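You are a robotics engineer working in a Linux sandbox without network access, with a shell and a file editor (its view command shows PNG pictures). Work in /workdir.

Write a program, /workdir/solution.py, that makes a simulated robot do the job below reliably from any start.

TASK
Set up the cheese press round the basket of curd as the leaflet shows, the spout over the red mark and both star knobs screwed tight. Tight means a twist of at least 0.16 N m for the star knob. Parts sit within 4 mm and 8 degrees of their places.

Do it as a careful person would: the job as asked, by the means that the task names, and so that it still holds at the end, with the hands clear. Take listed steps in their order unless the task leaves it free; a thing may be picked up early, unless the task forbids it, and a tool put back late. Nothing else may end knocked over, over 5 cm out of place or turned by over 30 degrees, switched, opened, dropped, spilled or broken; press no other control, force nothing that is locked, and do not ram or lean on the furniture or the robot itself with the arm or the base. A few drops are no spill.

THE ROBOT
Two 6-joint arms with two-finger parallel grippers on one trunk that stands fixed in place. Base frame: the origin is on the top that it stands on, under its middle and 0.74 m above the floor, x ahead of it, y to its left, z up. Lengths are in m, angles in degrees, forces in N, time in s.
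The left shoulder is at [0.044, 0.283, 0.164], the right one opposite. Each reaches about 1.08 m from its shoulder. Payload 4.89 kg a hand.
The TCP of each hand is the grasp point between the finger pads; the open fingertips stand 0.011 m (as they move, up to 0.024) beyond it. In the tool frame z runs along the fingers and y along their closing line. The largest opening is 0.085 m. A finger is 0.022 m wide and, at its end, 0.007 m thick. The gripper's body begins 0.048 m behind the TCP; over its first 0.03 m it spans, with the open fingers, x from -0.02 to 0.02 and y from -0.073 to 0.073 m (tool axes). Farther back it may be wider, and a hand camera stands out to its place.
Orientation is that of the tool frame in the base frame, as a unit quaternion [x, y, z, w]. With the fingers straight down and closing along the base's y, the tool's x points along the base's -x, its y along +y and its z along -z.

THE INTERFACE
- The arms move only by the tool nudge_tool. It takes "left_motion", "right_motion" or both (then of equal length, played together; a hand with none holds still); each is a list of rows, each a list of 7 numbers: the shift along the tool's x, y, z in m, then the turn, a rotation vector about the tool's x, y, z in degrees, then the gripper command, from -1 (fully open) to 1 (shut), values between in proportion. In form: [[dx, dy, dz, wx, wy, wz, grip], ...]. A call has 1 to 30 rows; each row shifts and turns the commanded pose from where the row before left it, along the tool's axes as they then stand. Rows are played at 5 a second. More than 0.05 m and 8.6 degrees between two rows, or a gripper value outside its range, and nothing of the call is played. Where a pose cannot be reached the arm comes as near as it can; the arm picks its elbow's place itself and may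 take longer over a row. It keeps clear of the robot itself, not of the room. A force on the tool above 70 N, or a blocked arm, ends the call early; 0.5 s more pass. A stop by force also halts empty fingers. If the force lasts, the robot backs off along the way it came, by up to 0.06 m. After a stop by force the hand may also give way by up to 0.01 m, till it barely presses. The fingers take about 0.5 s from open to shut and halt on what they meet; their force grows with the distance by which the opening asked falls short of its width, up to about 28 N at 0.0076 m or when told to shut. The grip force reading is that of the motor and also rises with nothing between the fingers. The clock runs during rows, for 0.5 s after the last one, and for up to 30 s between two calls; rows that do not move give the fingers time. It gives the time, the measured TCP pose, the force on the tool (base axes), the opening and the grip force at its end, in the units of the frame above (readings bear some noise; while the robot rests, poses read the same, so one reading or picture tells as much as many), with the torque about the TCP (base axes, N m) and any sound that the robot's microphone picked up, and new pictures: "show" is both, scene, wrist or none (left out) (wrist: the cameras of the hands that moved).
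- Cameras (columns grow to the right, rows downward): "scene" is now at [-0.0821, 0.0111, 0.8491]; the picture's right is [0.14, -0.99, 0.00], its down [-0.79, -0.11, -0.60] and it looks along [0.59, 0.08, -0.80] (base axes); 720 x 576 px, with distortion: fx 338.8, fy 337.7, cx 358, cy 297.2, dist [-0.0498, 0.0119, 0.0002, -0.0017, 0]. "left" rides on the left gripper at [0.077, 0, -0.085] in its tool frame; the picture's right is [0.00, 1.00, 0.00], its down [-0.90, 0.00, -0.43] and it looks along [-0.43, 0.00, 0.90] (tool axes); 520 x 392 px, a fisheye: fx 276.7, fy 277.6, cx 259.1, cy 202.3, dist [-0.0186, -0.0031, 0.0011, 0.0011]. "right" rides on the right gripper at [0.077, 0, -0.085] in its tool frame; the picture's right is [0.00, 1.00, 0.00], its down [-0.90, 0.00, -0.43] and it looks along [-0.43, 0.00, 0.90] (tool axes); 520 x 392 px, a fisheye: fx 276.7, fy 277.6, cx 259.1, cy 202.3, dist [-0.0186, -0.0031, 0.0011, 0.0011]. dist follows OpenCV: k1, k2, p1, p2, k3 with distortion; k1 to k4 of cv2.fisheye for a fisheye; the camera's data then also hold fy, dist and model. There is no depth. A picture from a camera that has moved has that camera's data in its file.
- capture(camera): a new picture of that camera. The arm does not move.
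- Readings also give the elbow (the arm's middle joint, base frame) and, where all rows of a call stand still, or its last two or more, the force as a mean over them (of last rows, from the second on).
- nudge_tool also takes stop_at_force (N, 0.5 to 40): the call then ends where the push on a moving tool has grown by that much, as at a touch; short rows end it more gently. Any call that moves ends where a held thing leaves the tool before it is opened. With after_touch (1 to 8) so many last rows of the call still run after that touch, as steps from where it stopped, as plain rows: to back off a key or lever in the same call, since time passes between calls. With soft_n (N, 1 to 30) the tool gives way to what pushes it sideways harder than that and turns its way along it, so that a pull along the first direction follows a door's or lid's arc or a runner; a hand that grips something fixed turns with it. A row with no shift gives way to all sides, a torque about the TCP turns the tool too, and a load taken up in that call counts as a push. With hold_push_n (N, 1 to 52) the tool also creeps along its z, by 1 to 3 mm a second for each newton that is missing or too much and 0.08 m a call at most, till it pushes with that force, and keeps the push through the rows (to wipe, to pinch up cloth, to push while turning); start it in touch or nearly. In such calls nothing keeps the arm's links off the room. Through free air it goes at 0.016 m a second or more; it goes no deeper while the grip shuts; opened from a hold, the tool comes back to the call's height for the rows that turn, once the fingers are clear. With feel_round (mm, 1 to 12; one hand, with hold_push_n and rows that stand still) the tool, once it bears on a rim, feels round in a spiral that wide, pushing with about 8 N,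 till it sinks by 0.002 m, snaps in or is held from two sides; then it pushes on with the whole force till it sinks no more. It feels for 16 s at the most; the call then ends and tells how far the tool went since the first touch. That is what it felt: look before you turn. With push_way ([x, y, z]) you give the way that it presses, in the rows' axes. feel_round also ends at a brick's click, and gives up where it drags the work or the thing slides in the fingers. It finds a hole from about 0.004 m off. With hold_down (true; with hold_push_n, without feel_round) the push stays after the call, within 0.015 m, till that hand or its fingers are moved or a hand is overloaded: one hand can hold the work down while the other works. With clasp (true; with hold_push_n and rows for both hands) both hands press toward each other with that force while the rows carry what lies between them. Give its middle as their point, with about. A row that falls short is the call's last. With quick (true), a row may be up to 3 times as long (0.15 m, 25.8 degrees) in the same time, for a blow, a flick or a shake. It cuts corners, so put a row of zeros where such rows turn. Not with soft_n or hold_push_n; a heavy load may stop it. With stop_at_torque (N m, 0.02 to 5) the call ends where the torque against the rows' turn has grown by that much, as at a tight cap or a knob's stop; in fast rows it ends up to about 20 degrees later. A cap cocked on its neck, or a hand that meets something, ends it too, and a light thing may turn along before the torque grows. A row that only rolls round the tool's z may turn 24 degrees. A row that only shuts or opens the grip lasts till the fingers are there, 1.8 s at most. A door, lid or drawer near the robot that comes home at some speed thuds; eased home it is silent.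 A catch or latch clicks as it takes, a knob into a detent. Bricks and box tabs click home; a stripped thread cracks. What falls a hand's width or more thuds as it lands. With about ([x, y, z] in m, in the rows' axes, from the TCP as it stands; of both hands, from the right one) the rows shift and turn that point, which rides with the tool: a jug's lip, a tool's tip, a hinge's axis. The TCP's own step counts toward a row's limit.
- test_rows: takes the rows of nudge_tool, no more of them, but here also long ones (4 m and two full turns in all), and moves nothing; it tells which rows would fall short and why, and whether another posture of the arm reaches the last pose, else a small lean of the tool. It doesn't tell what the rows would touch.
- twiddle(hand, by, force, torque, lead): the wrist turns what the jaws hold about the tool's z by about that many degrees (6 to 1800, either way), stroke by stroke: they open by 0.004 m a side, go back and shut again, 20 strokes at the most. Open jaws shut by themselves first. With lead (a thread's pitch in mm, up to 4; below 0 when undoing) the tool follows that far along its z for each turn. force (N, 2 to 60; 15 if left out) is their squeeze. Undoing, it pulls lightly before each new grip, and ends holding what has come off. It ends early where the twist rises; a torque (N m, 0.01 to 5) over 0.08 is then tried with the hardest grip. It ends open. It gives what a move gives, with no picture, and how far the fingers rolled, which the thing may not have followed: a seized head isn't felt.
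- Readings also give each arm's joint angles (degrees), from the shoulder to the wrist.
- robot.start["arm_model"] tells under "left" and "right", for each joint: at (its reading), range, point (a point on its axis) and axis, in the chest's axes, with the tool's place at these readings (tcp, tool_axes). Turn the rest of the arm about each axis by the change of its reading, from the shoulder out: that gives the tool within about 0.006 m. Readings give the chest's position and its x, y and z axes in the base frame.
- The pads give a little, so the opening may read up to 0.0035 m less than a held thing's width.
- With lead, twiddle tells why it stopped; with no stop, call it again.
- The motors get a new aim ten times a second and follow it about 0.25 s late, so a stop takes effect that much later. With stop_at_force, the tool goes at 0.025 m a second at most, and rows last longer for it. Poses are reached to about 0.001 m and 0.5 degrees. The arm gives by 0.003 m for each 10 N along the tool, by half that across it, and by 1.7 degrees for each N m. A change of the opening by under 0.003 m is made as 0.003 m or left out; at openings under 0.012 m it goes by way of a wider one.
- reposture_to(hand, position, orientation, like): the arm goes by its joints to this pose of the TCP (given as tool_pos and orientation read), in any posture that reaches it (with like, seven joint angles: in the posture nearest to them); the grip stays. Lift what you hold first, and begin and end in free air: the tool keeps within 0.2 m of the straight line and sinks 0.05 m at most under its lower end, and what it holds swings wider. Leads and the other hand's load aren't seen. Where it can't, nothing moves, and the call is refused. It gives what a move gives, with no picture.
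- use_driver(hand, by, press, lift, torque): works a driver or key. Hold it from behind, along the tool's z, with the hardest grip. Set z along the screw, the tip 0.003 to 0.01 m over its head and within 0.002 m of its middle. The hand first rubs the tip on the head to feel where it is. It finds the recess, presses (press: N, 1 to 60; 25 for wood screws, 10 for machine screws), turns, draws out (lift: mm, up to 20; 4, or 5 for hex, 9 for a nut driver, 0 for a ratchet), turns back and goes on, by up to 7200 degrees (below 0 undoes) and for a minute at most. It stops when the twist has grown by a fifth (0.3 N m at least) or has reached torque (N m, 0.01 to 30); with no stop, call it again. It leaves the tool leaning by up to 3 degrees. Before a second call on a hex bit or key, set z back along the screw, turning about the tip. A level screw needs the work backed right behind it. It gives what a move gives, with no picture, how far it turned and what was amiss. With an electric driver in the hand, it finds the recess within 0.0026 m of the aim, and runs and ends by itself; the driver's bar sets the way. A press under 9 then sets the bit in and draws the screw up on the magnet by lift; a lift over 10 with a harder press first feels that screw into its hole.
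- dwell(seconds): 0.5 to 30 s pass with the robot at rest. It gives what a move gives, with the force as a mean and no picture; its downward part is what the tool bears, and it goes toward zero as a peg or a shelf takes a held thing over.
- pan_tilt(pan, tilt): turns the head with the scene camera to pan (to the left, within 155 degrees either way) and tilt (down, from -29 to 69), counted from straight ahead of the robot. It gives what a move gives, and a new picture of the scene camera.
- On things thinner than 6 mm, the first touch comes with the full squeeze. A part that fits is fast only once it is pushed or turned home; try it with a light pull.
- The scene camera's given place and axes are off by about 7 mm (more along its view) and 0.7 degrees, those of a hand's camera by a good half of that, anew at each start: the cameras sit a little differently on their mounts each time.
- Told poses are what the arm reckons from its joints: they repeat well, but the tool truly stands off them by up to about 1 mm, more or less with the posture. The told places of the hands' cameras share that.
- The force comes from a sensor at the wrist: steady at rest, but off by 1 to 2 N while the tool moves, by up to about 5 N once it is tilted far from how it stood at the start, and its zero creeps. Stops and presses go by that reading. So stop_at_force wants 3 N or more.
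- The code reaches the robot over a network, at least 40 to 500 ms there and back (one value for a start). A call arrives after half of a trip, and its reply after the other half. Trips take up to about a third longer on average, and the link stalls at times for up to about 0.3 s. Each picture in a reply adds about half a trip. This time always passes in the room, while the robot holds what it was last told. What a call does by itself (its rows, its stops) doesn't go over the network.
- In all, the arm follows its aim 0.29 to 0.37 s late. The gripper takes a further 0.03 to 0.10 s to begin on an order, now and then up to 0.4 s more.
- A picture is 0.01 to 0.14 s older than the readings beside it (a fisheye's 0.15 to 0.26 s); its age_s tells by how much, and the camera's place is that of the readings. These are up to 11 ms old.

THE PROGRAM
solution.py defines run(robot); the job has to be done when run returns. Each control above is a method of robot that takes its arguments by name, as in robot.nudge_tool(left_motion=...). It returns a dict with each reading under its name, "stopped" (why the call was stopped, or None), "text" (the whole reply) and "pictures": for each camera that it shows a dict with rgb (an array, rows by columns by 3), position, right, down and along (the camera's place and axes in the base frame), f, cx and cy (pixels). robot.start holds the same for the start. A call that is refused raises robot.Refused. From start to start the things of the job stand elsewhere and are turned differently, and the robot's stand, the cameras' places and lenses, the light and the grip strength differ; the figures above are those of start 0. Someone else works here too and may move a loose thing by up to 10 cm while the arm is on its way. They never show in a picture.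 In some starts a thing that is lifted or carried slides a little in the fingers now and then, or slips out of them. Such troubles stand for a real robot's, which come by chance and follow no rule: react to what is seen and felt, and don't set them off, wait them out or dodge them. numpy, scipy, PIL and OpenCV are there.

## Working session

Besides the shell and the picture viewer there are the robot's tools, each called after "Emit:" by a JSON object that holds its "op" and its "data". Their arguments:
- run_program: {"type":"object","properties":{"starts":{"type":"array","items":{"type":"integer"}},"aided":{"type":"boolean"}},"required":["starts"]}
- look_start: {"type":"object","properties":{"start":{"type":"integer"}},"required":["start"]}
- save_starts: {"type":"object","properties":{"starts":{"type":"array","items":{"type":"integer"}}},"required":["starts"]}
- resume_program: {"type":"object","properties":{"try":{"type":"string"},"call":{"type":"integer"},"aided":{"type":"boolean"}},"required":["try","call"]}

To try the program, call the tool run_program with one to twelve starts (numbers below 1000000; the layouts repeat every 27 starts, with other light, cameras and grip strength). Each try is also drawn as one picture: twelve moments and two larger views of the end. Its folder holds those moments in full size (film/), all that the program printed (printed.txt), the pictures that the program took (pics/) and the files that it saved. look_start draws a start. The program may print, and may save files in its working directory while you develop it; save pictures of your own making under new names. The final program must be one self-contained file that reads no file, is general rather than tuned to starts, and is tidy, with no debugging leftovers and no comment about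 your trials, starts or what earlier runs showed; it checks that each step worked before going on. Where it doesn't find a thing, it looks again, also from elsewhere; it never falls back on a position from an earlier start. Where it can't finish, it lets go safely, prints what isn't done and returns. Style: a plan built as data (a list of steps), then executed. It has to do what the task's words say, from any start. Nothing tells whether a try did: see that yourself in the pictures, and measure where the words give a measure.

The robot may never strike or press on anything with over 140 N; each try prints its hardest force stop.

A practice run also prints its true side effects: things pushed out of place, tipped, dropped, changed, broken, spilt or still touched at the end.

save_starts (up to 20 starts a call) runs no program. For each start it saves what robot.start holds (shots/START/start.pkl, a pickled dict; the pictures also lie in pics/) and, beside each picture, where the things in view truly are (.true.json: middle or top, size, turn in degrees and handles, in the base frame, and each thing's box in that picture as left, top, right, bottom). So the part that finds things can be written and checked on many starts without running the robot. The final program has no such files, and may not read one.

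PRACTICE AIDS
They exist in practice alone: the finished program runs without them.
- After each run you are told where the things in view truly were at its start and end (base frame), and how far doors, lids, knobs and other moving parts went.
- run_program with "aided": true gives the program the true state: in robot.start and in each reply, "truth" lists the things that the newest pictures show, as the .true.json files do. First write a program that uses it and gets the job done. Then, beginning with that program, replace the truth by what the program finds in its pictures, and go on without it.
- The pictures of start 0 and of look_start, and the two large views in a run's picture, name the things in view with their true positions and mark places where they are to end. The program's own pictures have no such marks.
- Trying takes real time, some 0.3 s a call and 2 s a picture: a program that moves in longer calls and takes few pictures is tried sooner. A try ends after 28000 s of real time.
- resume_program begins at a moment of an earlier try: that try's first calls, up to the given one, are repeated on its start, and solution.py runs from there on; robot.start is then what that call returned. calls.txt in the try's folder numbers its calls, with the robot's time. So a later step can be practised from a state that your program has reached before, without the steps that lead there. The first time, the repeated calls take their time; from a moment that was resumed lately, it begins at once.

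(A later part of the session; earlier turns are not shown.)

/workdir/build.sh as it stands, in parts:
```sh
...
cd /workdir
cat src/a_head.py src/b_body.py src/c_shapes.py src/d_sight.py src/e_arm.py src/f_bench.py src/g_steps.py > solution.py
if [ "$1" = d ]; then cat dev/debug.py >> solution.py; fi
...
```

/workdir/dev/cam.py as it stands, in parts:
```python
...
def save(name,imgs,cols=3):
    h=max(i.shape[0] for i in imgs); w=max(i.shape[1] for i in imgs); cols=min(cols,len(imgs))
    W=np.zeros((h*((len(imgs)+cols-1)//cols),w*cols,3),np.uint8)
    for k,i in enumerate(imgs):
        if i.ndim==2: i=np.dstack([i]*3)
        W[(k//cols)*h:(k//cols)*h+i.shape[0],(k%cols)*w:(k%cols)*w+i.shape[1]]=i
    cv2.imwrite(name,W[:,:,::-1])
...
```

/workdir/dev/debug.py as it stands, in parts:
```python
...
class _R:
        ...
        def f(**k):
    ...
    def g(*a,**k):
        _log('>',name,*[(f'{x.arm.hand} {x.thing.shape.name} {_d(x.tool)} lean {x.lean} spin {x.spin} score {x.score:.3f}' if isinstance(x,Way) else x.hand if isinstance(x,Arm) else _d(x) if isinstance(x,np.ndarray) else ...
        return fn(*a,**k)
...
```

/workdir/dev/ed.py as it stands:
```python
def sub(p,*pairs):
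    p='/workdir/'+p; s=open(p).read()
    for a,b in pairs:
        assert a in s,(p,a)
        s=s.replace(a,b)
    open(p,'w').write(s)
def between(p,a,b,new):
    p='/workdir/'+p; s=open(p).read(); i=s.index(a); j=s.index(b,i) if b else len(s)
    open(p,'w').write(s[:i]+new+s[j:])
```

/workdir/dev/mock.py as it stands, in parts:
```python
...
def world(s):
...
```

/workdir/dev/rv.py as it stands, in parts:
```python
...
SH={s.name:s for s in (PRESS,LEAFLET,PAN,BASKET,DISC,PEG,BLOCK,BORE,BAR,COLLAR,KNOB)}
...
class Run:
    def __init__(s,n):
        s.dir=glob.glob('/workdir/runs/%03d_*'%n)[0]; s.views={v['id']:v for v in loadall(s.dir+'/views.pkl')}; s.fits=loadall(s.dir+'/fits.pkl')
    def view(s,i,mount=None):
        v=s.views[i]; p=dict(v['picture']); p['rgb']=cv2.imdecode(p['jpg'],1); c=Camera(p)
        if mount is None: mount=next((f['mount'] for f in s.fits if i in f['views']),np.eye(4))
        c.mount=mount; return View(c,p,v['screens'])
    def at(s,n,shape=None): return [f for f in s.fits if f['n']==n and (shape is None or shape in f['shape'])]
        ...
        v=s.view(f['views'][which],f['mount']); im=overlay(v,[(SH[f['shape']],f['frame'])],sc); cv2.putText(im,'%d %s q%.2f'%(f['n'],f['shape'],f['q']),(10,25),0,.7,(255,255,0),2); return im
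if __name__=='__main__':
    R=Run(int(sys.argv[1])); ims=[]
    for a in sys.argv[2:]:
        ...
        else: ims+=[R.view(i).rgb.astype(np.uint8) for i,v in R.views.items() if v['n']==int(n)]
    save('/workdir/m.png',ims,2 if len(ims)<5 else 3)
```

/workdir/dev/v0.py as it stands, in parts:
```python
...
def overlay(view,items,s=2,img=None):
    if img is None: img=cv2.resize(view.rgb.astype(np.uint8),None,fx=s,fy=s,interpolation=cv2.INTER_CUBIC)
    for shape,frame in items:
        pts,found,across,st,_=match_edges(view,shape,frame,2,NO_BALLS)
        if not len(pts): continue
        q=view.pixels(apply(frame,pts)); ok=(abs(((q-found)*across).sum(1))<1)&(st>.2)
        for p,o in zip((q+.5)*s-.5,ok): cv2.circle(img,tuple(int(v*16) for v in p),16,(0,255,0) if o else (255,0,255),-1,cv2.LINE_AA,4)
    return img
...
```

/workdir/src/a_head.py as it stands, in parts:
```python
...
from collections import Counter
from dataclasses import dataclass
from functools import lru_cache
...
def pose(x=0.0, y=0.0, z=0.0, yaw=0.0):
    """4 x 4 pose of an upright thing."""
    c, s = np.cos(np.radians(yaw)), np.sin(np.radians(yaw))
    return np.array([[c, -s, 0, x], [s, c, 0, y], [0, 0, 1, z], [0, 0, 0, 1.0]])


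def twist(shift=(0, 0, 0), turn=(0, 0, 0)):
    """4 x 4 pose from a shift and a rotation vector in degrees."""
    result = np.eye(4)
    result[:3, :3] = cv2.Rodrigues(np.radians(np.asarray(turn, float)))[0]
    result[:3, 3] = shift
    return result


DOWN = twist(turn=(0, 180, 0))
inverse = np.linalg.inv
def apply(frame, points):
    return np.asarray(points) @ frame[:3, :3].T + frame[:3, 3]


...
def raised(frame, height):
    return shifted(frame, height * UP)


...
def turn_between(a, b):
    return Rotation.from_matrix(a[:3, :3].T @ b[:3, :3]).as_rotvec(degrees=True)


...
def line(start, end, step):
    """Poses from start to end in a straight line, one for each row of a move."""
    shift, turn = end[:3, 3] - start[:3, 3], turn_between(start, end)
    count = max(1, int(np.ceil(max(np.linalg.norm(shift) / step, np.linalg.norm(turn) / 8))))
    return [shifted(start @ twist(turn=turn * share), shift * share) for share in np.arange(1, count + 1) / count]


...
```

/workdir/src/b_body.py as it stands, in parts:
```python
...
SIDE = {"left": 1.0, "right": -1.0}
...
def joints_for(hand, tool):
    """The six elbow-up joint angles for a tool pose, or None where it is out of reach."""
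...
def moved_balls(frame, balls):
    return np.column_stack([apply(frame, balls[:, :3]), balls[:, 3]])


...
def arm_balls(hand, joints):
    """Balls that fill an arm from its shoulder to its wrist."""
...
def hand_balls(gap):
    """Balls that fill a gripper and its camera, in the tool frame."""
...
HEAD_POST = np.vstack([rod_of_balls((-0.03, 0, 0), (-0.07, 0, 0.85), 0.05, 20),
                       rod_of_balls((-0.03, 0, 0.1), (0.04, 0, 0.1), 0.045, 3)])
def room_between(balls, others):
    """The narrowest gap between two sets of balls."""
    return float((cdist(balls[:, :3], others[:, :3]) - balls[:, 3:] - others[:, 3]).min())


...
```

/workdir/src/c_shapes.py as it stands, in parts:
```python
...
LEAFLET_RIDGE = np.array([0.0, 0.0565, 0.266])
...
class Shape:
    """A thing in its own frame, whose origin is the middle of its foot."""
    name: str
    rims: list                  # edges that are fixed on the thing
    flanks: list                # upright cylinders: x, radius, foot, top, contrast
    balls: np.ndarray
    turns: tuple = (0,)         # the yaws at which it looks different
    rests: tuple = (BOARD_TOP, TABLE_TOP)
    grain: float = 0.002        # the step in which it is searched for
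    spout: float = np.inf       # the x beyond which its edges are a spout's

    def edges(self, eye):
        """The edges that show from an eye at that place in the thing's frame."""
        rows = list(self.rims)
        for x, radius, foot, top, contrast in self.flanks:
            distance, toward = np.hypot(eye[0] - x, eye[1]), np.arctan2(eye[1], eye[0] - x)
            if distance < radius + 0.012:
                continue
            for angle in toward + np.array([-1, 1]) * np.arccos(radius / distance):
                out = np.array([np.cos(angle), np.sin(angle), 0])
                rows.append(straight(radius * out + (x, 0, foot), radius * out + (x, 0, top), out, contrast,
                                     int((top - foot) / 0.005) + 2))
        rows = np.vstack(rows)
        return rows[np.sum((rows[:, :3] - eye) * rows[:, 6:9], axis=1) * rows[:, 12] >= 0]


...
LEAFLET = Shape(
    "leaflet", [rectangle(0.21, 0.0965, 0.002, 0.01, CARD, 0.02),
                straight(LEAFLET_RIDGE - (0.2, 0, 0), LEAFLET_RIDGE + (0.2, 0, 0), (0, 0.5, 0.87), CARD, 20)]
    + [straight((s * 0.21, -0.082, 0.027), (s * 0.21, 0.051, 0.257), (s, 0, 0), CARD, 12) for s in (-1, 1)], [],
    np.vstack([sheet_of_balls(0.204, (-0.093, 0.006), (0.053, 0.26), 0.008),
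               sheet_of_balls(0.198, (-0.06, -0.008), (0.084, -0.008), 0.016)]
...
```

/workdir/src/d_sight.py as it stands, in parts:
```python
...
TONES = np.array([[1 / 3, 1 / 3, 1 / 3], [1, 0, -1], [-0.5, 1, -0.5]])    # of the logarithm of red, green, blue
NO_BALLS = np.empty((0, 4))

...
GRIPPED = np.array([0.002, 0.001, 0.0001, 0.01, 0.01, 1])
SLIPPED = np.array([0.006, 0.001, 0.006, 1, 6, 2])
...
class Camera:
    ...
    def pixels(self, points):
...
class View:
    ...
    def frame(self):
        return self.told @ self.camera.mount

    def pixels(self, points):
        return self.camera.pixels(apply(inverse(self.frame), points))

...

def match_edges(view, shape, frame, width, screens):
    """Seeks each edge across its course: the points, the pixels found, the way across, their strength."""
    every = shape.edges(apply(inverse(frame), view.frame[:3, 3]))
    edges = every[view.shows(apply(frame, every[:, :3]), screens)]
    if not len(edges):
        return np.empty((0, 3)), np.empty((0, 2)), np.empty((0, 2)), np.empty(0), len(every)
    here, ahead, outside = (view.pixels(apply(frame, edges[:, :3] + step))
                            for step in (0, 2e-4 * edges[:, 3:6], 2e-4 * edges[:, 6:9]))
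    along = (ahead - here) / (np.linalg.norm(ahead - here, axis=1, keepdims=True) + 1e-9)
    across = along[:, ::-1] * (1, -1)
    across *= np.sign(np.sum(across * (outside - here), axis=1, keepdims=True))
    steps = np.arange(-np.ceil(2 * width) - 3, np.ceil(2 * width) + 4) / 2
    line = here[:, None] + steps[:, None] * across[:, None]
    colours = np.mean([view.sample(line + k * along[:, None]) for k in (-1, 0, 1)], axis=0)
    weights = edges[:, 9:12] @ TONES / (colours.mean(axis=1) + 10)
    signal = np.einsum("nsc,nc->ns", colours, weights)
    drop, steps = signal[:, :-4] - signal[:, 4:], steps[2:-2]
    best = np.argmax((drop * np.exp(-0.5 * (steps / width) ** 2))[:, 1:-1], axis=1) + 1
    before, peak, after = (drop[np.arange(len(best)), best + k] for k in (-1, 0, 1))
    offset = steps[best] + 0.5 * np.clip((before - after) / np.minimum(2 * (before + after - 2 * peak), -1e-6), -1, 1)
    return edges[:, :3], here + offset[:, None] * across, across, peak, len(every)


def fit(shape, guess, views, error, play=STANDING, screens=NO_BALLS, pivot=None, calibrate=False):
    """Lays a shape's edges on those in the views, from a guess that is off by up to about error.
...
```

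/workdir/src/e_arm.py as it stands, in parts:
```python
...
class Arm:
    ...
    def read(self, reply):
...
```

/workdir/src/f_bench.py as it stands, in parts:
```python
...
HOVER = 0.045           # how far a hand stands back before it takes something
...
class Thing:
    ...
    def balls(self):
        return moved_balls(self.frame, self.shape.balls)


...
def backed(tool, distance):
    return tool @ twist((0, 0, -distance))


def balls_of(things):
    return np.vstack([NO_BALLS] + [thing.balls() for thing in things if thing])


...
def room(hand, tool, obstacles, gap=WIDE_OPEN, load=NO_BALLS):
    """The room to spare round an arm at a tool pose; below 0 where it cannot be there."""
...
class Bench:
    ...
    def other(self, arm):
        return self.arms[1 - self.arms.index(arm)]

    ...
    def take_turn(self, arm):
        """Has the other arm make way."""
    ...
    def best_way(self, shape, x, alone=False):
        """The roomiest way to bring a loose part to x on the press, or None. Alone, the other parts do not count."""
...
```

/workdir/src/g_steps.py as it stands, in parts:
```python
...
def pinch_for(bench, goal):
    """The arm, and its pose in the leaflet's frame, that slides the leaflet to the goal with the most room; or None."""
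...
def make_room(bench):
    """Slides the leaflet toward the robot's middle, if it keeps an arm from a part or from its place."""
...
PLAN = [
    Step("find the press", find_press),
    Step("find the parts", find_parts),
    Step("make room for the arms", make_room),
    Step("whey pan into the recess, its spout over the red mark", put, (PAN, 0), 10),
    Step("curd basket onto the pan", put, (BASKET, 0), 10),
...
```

```bash
cd /workdir/dev; sed -i "s#glob.glob('/workdir/runs/%03d_\*'%n)\[0\]#glob.glob('/workdir/runs/%03d_start%s'%(int(str(n).split('.')[0]),(str(n).split('.')+['*'])[1]))[0]#; s/R=Run(int(sys.argv\[1\]))/R=Run(sys.argv[1])/" rv.py; cat > z1.py <<'E'
exec(open('rv.py').read().split("if __name__")[0])
def crop(R,f,s=4,n=80,z=.03,ov=True):
    v=R.view(f['views'][-1],f['mount']); im=overlay(v,[(SH[f['shape']],f['frame'])] if ov else [],s); c=(v.pixels(apply(f['frame'],[[0,0,z]]))[0]*s).astype(int); im=np.pad(im,((n*s,n*s),(n*s,n*s),(0,0)))
    im=cv2.resize(im[c[1]:c[1]+2*n*s,c[0]:c[0]+2*n*s],(520,520),interpolation=cv2.INTER_AREA); cv2.putText(im,'%d q%.2f'%(f['n'],f['q']),(10,25),0,.7,(255,255,0),2); return im
if __name__=='__main__':
    ims=[]
    for a in sys.argv[1:]:
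        r,n,sh=a.split(':')[:3]; R=Run(r); fs=R.at(int(n),sh); f=fs[int(a.split(':')[3]) if a.count(':')>2 else 0]
        ims.append(crop(R,f,n=int(SH[f['shape']].balls[:,:2].max()*2000+50)))
    save('/workdir/m.png',ims,3)
E
python3 z1.py 20.9:79:disc 20.9:184:disc 20.1:113:disc 20.9:208:block:1 20.1:139:block 20.1:88:basket
```

```text
(no output)
```

View /workdir/m.png

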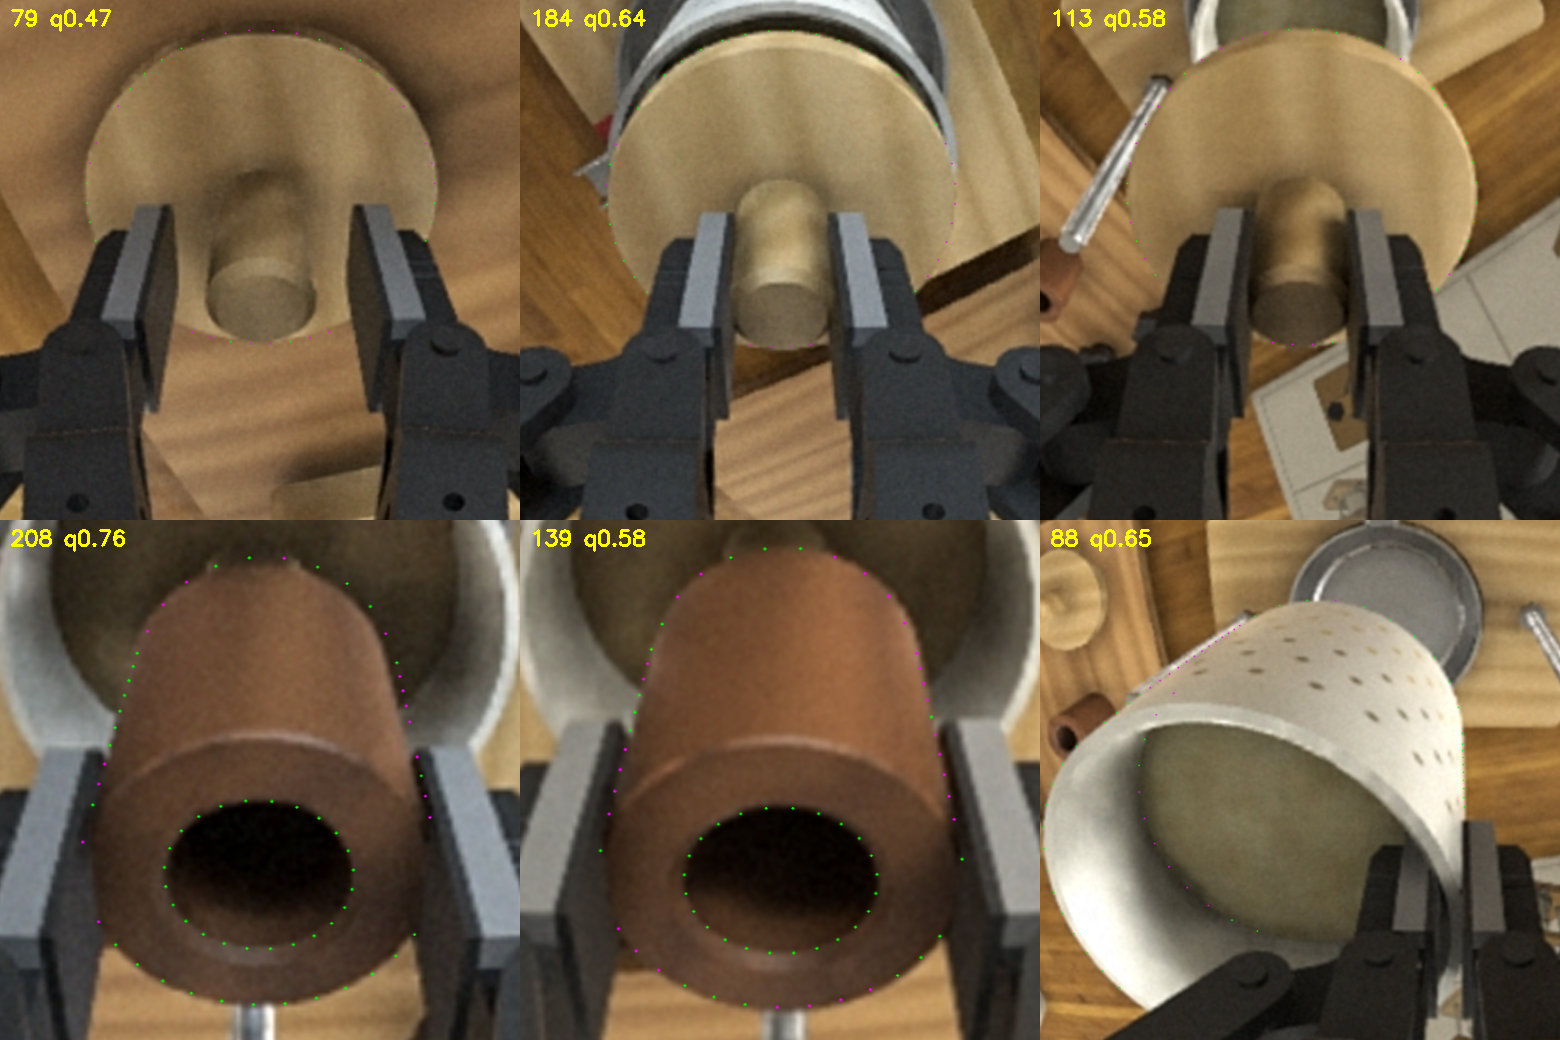

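```bash
cd /workdir/dev; cat > d1.py <<'E'
exec(open('mock.py').read().split("if __name__")[0])
def why(b,arm,tool):
    j=joints_for(arm.hand,tool)
    if j is None: return 'unreach'
    links=arm_balls(arm.hand,j); g=moved_balls(tool,hand_balls(.05))
    o={'post':HEAD_POST,'leaf':b.leaflet.balls(),'press':b.press.balls(),'other':b.other(arm).balls()+(0,0,0,.015),'self':links[:26]}
    return np.round(j), {k:(round(room_between(links,v),3),round(room_between(g,v),3)) for k,v in o.items()}
for s in (16,26):
    B=world(s)
    for st in PLAN[:2]: st.action(B)
    def slide_leaflet(b,goal):
        arm,grasp=pinch_for(b,goal); b.take_turn(arm); g=backed(b.leaflet.frame@grasp,HOVER); print(s,arm.hand,g[:3,3],g[:3,2]); print(why(b,arm,g)); print(why(b,arm,raised(g,.06))); print(why(b,arm,arm.tool))
    make_room(B)
B=world(25)
for st in PLAN[:2]: st.action(B)
start_=B.leaflet.frame; print(inverse(start_)[0,3])
for d in np.arange(.04,.5,.04):
    now=B.leaflet; L=B.leaflet=Thing(LEAFLET,start_@pose(d))
    ws=[B.best_way(sh,x,True) for sh,x in B.wanted]; B.leaflet=now
    p=pinch_for(B,L.frame)
    print('%.2f'%d,round(room_between(L.balls(),np.vstack([HEAD_POST,balls_of([B.press]+B.loose)])),3),[w and (w.arm.hand[0],round(w.score,3)) for w in ws],p and (p[0].hand,p[1][0,3]))
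E
python3 d1.py
```

```text
16 right [ 0.1512 -0.0776  0.3032] [ 0.4963  0.0609 -0.866 ]
(array([ 71., -26., 124., 113., 117., -29.]), {'post': (0.022, 0.065), 'leaf': (0.138, 0.03), 'press': (0.438, 0.329), 'other': (0.167, 0.178), 'self': (-0.124, 0.257)})
(array([ 71., -26., 116., 104., 117., -29.]), {'post': (0.025, 0.067), 'leaf': (0.192, 0.07), 'press': (0.47, 0.354), 'other': (0.141, 0.144), 'self': (-0.124, 0.296)})
(array([52., 55., 17., 73., 90., -1.]), {'post': (0.099, 0.452), 'leaf': (0.046, 0.254), 'press': (0.219, 0.118), 'other': (0.096, 0.244), 'self': (-0.124, 0.32)})
26 right [0.1271 0.0288 0.298 ] [ 0.3396  0.5676 -0.75  ]
(array([ 67., -22., 134., 153.,  95., -43.]), {'post': (0.042, 0.044), 'leaf': (0.113, 0.025), 'press': (0.445, 0.372), 'other': (0.177, 0.182), 'self': (-0.124, 0.29)})
(array([ 67., -25., 126., 142.,  95., -43.]), {'post': (0.044, 0.046), 'leaf': (0.167, 0.063), 'press': (0.475, 0.393), 'other': (0.14, 0.134), 'self': (-0.124, 0.321)})
(array([52., 58., 13., 71., 90., -1.]), {'post': (0.096, 0.453), 'leaf': (0.032, 0.274), 'press': (0.222, 0.123), 'other': (0.095, 0.243), 'self': (-0.124, 0.314)})
0.3336185430436162
0.04 0.09 [None, None, ('r', 0.04), ('r', 0.04), ('r', 0.038), None, None, ('r', 0.033), ('r', 0.04)] ('left', -2.4492935982947063e-19)
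0.08 0.084 [None, None, ('r', 0.04), ('r', 0.04), ('r', 0.038), None, None, ('r', 0.033), ('r', 0.04)] ('left', -2.4492935982947063e-19)
0.12 0.082 [None, None, ('r', 0.04), ('r', 0.04), ('r', 0.038), None, None, ('r', 0.033), ('r', 0.04)] ('left', -2.4492935982947063e-19)
0.16 0.073 [None, None, ('r', 0.04), ('r', 0.04), ('r', 0.038), None, None, ('r', 0.033), ('r', 0.04)] None
0.20 0.071 [None, None, ('r', 0.04), ('r', 0.04), ('r', 0.038), None, None, ('r', 0.029), ('r', 0.04)] None
0.24 0.071 [None, None, ('r', 0.04), ('r', 0.04), ('r', 0.038), None, None, ('r', 0.033), ('r', 0.04)] None
0.28 0.071 [None, ('r', 0.025), ('r', 0.04), ('r', 0.04), ('r', 0.038), None, None, ('r', 0.038), ('r', 0.04)] None
0.32 0.071 [('r', 0.038), ('r', 0.039), ('r', 0.04), ('r', 0.04), ('r', 0.038), ('r', 0.04), ('r', 0.04), ('r', 0.04), ('r', 0.04)] None
0.36 0.071 [('r', 0.038), ('r', 0.039), ('r', 0.04), ('r', 0.04), ('r', 0.038), ('r', 0.04), ('r', 0.04), ('r', 0.04), ('r', 0.04)] None
0.40 0.071 [('r', 0.038), ('r', 0.039), ('r', 0.04), ('r', 0.04), ('r', 0.038), ('r', 0.04), ('r', 0.04), ('r', 0.04), ('r', 0.04)] None
0.44 0.071 [('r', 0.038), ('r', 0.039), ('r', 0.04), ('r', 0.04), ('r', 0.038), ('r', 0.04), ('r', 0.04), ('r', 0.04), ('r', 0.04)] None
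0.48 0.071 [('r', 0.038), ('r', 0.039), ('r', 0.04), ('r', 0.04), ('r', 0.038), ('r', 0.04), ('r', 0.04), ('r', 0.04), ('r', 0.04)] None
```

```bash
cd /workdir/dev; cat > d2.py <<'E'
exec(open('d1.py').read().split("for s in (16")[0])
B=world(25)
for st in PLAN[:2]: st.action(B)
goal=B.leaflet.frame@pose(.34)
stands=[B.leaflet.frame]+line(B.leaflet.frame,goal,.04)
for h in SIDE:
  for pitch in (-60,-45,-30,0,30,45,60):
    for x in (-.18,0,.18):
        grasp = twist(LEAFLET_RIDGE + (x, 0, 0), (-30, 0, 0)) @ DOWN @ twist((0, 0, 0.002), (0, pitch, 0))
        r=[max(min(room(h,backed(s@grasp@pose(yaw=f),b),np.vstack([HEAD_POST,Thing(LEAFLET,s).balls()]),.05) for b in (0,HOVER)) for f in (0,180)) for s in stands]
        print(h,pitch,x,np.round(np.array(r)*1000).astype(int))
E
python3 d2.py
```

```text
left -60 -0.18 [-1000 -1000 -1000 -1000 -1000 -1000 -1000 -1000 -1000 -1000]
left -60 0 [-1000 -1000 -1000 -1000 -1000 -1000   -37    -8    -8    -8]
left -60 0.18 [-1000   -44   -10    -8    -8    -8    -8    -8    -8    -8]
left -45 -0.18 [-1000 -1000 -1000 -1000 -1000 -1000 -1000 -1000 -1000   -44]
left -45 0 [-1000 -1000 -1000 -1000   -57   -12    14    14    14    14]
left -45 0.18 [-23  14  14  14  14  14  13   2   3  10]
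left -30 -0.18 [-1000 -1000 -1000 -1000 -1000 -1000 -1000   -49    -4    14]
left -30 0 [-1000 -1000   -67   -13    14    14    14    14     5   -15]
left -30 0.18 [ 14  14  14  10 -10 -22 -18 -10 -12  -8]
left 0 -0.18 [-1000 -1000 -1000   -37     3    14    14    14    11   -18]
left 0 0 [ 14  14  14  14 -12 -35 -41 -35 -26 -32]
left 0 0.18 [-30 -42 -37 -27 -32 -24  -2  14  14  14]
left 30 -0.18 [-44 -16  11  14  14  14 -10 -25 -24 -12]
left 30 0 [ 14  -4 -22 -26 -16 -11   1  14  14  14]
left 30 0.18 [  -12    -3    14    14    14    14    14 -1000 -1000 -1000]
left 45 -0.18 [-29  -4  13  12  12   9  -3  -3   7  12]
left 45 0 [14 -1 -4  4 14 14 14 14 14 14]
left 45 0.18 [   14    14    14    14    14    14 -1000 -1000 -1000 -1000]
left 60 -0.18 [-43 -43 -42 -42 -42 -41 -40 -39 -37 -38]
left 60 0 [   -8    -8    -8    -8    -8    -8    -8    -8    -8 -1000]
left 60 0.18 [   14    14    14    14    14 -1000 -1000 -1000 -1000 -1000]
right -60 -0.18 [  -71   -70   -69   -61 -1000 -1000 -1000 -1000 -1000 -1000]
right -60 0 [-1000 -1000 -1000 -1000 -1000 -1000 -1000 -1000 -1000    -8]
right -60 0.18 [-1000 -1000 -1000 -1000   -32   -39   -40   -42   -40   -38]
right -45 -0.18 [  -68   -67   -64 -1000 -1000 -1000 -1000 -1000 -1000 -1000]
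right -45 0 [-1000 -1000 -1000 -1000 -1000 -1000 -1000 -1000    14    14]
right -45 0.18 [-1000 -1000 -1000    14    14    12    12    13    13    12]
right -30 -0.18 [  -64   -67 -1000 -1000 -1000 -1000 -1000 -1000 -1000 -1000]
right -30 0 [-1000 -1000 -1000 -1000 -1000 -1000 -1000    14    14    14]
right -30 0.18 [-1000 -1000    14    14    14    14    14    -1   -12   -18]
right 0 -0.18 [-1000 -1000 -1000 -1000 -1000 -1000 -1000 -1000    14    14]
right 0 0 [-1000 -1000 -1000    14    14    14    14    -4   -25   -32]
right 0 0.18 [ 14  14   2 -21 -32 -27 -36 -43 -34 -10]
right 30 -0.18 [-1000 -1000 -1000 -1000    14    14    14    14     2   -11]
right 30 0 [ 14  14  14   7  -9 -11 -11 -20 -23 -10]
right 30 0.18 [-12 -10 -18 -24 -14   6  14  14  14  14]
right 45 -0.18 [-1000 -1000 -1000    14    14    14    14    13    11     6]
right 45 0 [14 14 14 11  9  2  1 12 14 14]
right 45 0.18 [  3   0  10  14  14  14  14  14 -18 -65]
right 60 -0.18 [-1000 -1000    -8    -8    -8    -8    -8    -8    -8    -8]
right 60 0 [-8 -8 -8 -8 -8 -8 -8 -8 -8 -8]
right 60 0.18 [   14    14    14    14    14    14    -7   -41 -1000 -1000]
```

```bash
cd /workdir/dev; python3 - <<'E'
from ed import *
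sub('src/d_sight.py',
("def match_edges(view, shape, frame, width, screens):","def match_edges(view, shape, frame, width, screens):"),
("""    weights = edges[:, 9:12] @ TONES / (colours.mean(axis=1) + 10)
    signal = np.einsum("nsc,nc->ns", colours, weights)
    drop, steps = signal[:, :-4] - signal[:, 4:], steps[2:-2]
""","""    change = (colours[:, :-4] - colours[:, 4:]) / (colours.mean(axis=1, keepdims=True) + 10) @ TONES.T
    drop = np.linalg.norm(change * ANY_CONTRAST, axis=2) - 0.08 if shape.any_ground else np.einsum("nst,nt->ns", change, edges[:, 9:12])
    steps = steps[2:-2]
"""),
("NO_BALLS = np.empty","ANY_CONTRAST = np.array([1.5, 1.5, 5.0])\nNO_BALLS = np.empty"))
sub('src/c_shapes.py',
("    spout: float = np.inf       # the x beyond which its edges are a spout's\n","    spout: float = np.inf       # the x beyond which its edges are a spout's\n    any_ground: bool = False    # whether its edges may have any contrast\n"))
sub('src/a_head.py',("import dataclass","import dataclass, replace"))
E
cat > z2.py <<'E'
exec(open('z1.py').read().split("if __name__")[0])
for rn in ('20.1','20.9'):
    R=Run(rn); seen=set()
    for f in R.fits:
        if 'pivot' in f['k'] and f['n'] not in seen:
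            seen.add(f['n']); v=R.view(f['views'][-1],f['mount']); T=f['k']['pivot']; sh=SH[f['shape']]; o=[]
            for s in (sh,replace(sh,any_ground=True)):
                for e,p in ((.002,GRIPPED),(.008,SLIPPED)):
                    r=fit(s,f['guess'],[v],e,p,pivot=T); H=inverse(T)@r.frame; G=inverse(T)@f['guess']
                    o.append('%5.1f %5.1f %5.1f t%4.1f q%.2f'%(*((H-G)[:3,3]*1000),turn_between(G,H)[1],r.quality))
            print(rn,f['n'],f['shape'][-6:],' | '.join(o))
E
python3 z2.py
```

```text
Traceback (most recent call last):
  File "/workdir/dev/z2.py", line 1, in <module>
    exec(open('z1.py').read().split("if __name__")[0])
    ~~~~^^^^^^^^^^^^^^^^^^^^^^^^^^^^^^^^^^^^^^^^^^^^^^
  File "<string>", line 1
    exec(open('rv.py').read().split("
                                    ^
SyntaxError: unterminated string literal (detected at line 1)
```

```bash
cd /workdir && cat build.sh && wc -l src/*.py dev/*.py && cat src/a_head.py src/b_body.py
```

```text
#!/bin/bash
cd /workdir
cat src/a_head.py src/b_body.py src/c_shapes.py src/d_sight.py src/e_arm.py src/f_bench.py src/g_steps.py > solution.py
if [ "$1" = d ]; then cat dev/debug.py >> solution.py; fi
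if [ -n "$2" ]; then cat $2 >> solution.py; fi
python3 -c "import ast;ast.parse(open('/workdir/solution.py').read())" && wc -l solution.py
    91 src/a_head.py
   106 src/b_body.py
   169 src/c_shapes.py
   198 src/d_sight.py
    92 src/e_arm.py
   258 src/f_bench.py
   453 src/g_steps.py
    46 dev/ba.py
    48 dev/cam.py
    21 dev/d1.py
    11 dev/d2.py
    83 dev/debug.py
    15 dev/e1.py
    15 dev/e10.py
    11 dev/e11.py
    17 dev/e12.py
    14 dev/e13.py
    33 dev/e2.py
    38 dev/e3.py
    27 dev/e4.py
    20 dev/e5.py
    30 dev/e6.py
    11 dev/e7.py
    29 dev/e8.py
    16 dev/e9.py
     9 dev/ed.py
    43 dev/kin.py
    51 dev/lib0.py
    44 dev/lib1.py
     2 dev/m1.py
    66 dev/meas.py
    74 dev/mock.py
    24 dev/p1.py
    14 dev/p2.py
    28 dev/rv.py
     8 dev/show.py
    13 dev/t1.py
    19 dev/t10.py
    27 dev/t2.py
     7 dev/t3.py
    12 dev/t4.py
    28 dev/t5.py
    13 dev/t6.py
    14 dev/t7.py
    27 dev/t8.py
    14 dev/t9.py
    21 dev/v0.py
     9 dev/v1.py
    27 dev/v2.py
    26 dev/v3.py
    27 dev/v4.py
    26 dev/v5.py
    10 dev/z1.py
    11 dev/z2.py
  2546 total
"""Sets up the cheese press: pan, basket, disc, block, bar, two collars, two star knobs."""
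from collections import Counter
from dataclasses import dataclass, replace
from functools import lru_cache
from itertools import product

import cv2
import numpy as np
from scipy.spatial.distance import cdist
from scipy.spatial.transform import Rotation

UP = np.array([0.0, 0.0, 1.0])


# ---------------------------------------------------------------- poses

def pose(x=0.0, y=0.0, z=0.0, yaw=0.0):
    """4 x 4 pose of an upright thing."""
    c, s = np.cos(np.radians(yaw)), np.sin(np.radians(yaw))
    return np.array([[c, -s, 0, x], [s, c, 0, y], [0, 0, 1, z], [0, 0, 0, 1.0]])


def twist(shift=(0, 0, 0), turn=(0, 0, 0)):
    """4 x 4 pose from a shift and a rotation vector in degrees."""
    result = np.eye(4)
    result[:3, :3] = cv2.Rodrigues(np.radians(np.asarray(turn, float)))[0]
    result[:3, 3] = shift
    return result


DOWN = twist(turn=(0, 180, 0))
inverse = np.linalg.inv


def apply(frame, points):
    return np.asarray(points) @ frame[:3, :3].T + frame[:3, 3]


def shifted(frame, shift):
    result = frame.copy()
    result[:3, 3] += shift
    return result


def raised(frame, height):
    return shifted(frame, height * UP)


def at_height(frame, z):
    return raised(frame, z - frame[2, 3])


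def yaw_of(frame):
    return np.degrees(np.arctan2(frame[1, 0], frame[0, 0]))


def tilt_of(frame):
    return np.degrees(np.arccos(np.clip(frame[2, 2], -1, 1)))


def upright(frame):
    return pose(*frame[:3, 3], yaw_of(frame))


def turn_between(a, b):
    return Rotation.from_matrix(a[:3, :3].T @ b[:3, :3]).as_rotvec(degrees=True)


def apart(a, b):
    """Level distance between two poses."""
    return float(np.hypot(*(a[:2, 3] - b[:2, 3])))


def wrap(angle, period=360.0):
    return (angle + period / 2) % period - period / 2


def line(start, end, step):
    """Poses from start to end in a straight line, one for each row of a move."""
    shift, turn = end[:3, 3] - start[:3, 3], turn_between(start, end)
    count = max(1, int(np.ceil(max(np.linalg.norm(shift) / step, np.linalg.norm(turn) / 8))))
    return [shifted(start @ twist(turn=turn * share), shift * share) for share in np.arange(1, count + 1) / count]


def in_rows(start, poses):
    """A finely spaced way, thinned out as far as the length of a row allows."""
    kept = [start]
    for tool, following in zip(poses, poses[1:] + [None]):
        if following is None or len(line(kept[-1], following, 0.04)) > 1:
            kept += line(kept[-1], tool, 0.04)
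    return kept[1:]

# ---------------------------------------------------------------- the robot's body

SIDE = {"left": 1.0, "right": -1.0}
UPPER_ARM, FOREARM, WRIST, WRIST_OFFSET, HAND = 0.425, 0.392, 0.1, 0.134, 0.242
JOINT_LIMITS = np.array([(-168, 168), (-93, 110), (12, 160), (-64, 270), (-168, 168), (-170, 170)])
WIDE_OPEN = 0.085
SHOULDER_BALLS = 26     # so many of an arm's balls are its shoulder and upper arm


def arm_base(hand):
    return np.array([0.06, 0.42 * SIDE[hand], 0.164])


def arm_axes(hand, heading):
    """Level directions ahead of an arm and toward its inner side."""
    c, s = np.cos(heading), np.sin(heading)
    return np.array([c, s, 0.0]), SIDE[hand] * np.array([s, -c, 0.0])


def joints_for(hand, tool):
    """The six elbow-up joint angles for a tool pose, or None where it is out of reach."""
    side, along = SIDE[hand], tool[:3, 2]
    wrist = tool[:3, 3] - HAND * along - arm_base(hand)
    radius = np.hypot(wrist[0], wrist[1])
    if radius < WRIST_OFFSET + 0.04:
        return None
    heading = np.arctan2(wrist[1], wrist[0]) + side * np.arcsin(WRIST_OFFSET / radius)
    ahead, inward = arm_axes(hand, heading)
    link = side * np.cross(inward, along)
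    link /= np.linalg.norm(link)
    out, up = (wrist - WRIST * link) @ ahead, wrist[2] - WRIST * link[2]
    bend = (out ** 2 + up ** 2 - UPPER_ARM ** 2 - FOREARM ** 2) / (2 * UPPER_ARM * FOREARM)
    elbow = np.arccos(np.clip(bend, -1, 1))
    lean = np.arctan2(out, up) - np.arctan2(FOREARM * np.sin(elbow), UPPER_ARM + FOREARM * np.cos(elbow))
    joints = np.degrees([-side * heading, lean, elbow,
                         lean + elbow - np.arctan2(link @ ahead, link[2]) + np.pi / 2,
                         np.arccos(inward @ along),
                         -side * np.arctan2(link @ tool[:3, 1], -link @ tool[:3, 0])])
    return joints if np.all((joints > JOINT_LIMITS[:, 0]) & (joints < JOINT_LIMITS[:, 1])) else None


def rod_of_balls(start, end, radius, count):
    """Rows of x, y, z, radius."""
    share = np.arange(count)[:, None] / max(count - 1, 1)
    return np.column_stack([np.multiply(start, 1 - share) + np.multiply(end, share), np.full(count, radius)])


def moved_balls(frame, balls):
    return np.column_stack([apply(frame, balls[:, :3]), balls[:, 3]])


def linkage(hand, joints):
    """The way inward, the places of an arm's joints from its shoulder to its wrist, and the tool's pose."""
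    side, (swing, lean, bend, droop, tip, roll) = SIDE[hand], np.radians(joints)
    ahead, inward = arm_axes(hand, -side * swing)
    upper, fore, link = (np.sin(angle) * ahead + np.cos(angle) * UP
                         for angle in (lean, lean + bend, lean + bend - droop + np.pi / 2))
    along = np.cos(tip) * inward + np.sin(tip) * side * np.cross(link, inward)
    across = side * np.sin(roll) * np.cross(along, link) - np.cos(roll) * link
    places = arm_base(hand) + np.cumsum([0.138 * inward, UPPER_ARM * upper, -0.131 * inward, FOREARM * fore,
                                         (WRIST_OFFSET - 0.007) * inward, WRIST * link], axis=0)
    tool = twist(places[-1] + HAND * along)
    tool[:3, :3] = np.column_stack([across, np.cross(along, across), along])
    return inward, places, tool


def arm_balls(hand, joints):
    """Balls that fill an arm from its shoulder to its wrist."""
    inward, (shoulder, elbow, crook, cuff, knuckle, wrist), tool = linkage(hand, joints)
    return np.vstack([rod_of_balls(arm_base(hand), shoulder + 0.02 * inward, 0.062, 6),
                      rod_of_balls(shoulder, elbow, 0.056, 20),
                      rod_of_balls(elbow + 0.01 * inward, crook, 0.06, 5),
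                      rod_of_balls(crook, cuff, 0.043, 12),
                      rod_of_balls(cuff - 0.02 * inward, knuckle, 0.046, 5),
                      rod_of_balls(knuckle - 0.2 * (wrist - knuckle), wrist, 0.046, 4),
                      rod_of_balls(wrist - 0.03 * tool[:3, 2], wrist + 0.1 * tool[:3, 2], 0.046, 5)])


@lru_cache(maxsize=None)
def hand_balls(gap):
    """Balls that fill a gripper and its camera, in the tool frame."""
    balls = [rod_of_balls((0, 0, -0.14), (0, 0, -0.09), 0.043, 3),
             rod_of_balls((-0.035, 0, -0.1), (0.077, 0, -0.09), 0.023, 5)]
    for side in (-1, 1):
        pad, knee = side * (gap / 2 + 0.005), side * (0.036 + gap / 5)
        for edge in (-0.006, 0.006):
            balls.append(rod_of_balls((edge, pad, 0.018), (edge, pad, -0.012), 0.006, 5))
        balls.append(rod_of_balls((0, pad + side * 0.008, -0.02), (0, knee, -0.05), 0.014, 4))
        balls.append(rod_of_balls((0, knee, -0.05), (0, side * 0.04, -0.085), 0.02, 3))
    return np.vstack(balls)


HEAD_POST = np.vstack([rod_of_balls((-0.03, 0, 0), (-0.07, 0, 0.85), 0.05, 20),
                       rod_of_balls((-0.03, 0, 0.1), (0.04, 0, 0.1), 0.045, 3)])


def room_between(balls, others):
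    """The narrowest gap between two sets of balls."""
    return float((cdist(balls[:, :3], others[:, :3]) - balls[:, 3:] - others[:, 3]).min())


def sweep(hand, start, end):
    """Tool poses from one set of joint angles to another, all joints turning evenly."""
    count = int(np.abs(end - start).max() / 3.5) + 1
    return [linkage(hand, start + (end - start) * share)[2] for share in np.arange(1, count + 1) / count]
```

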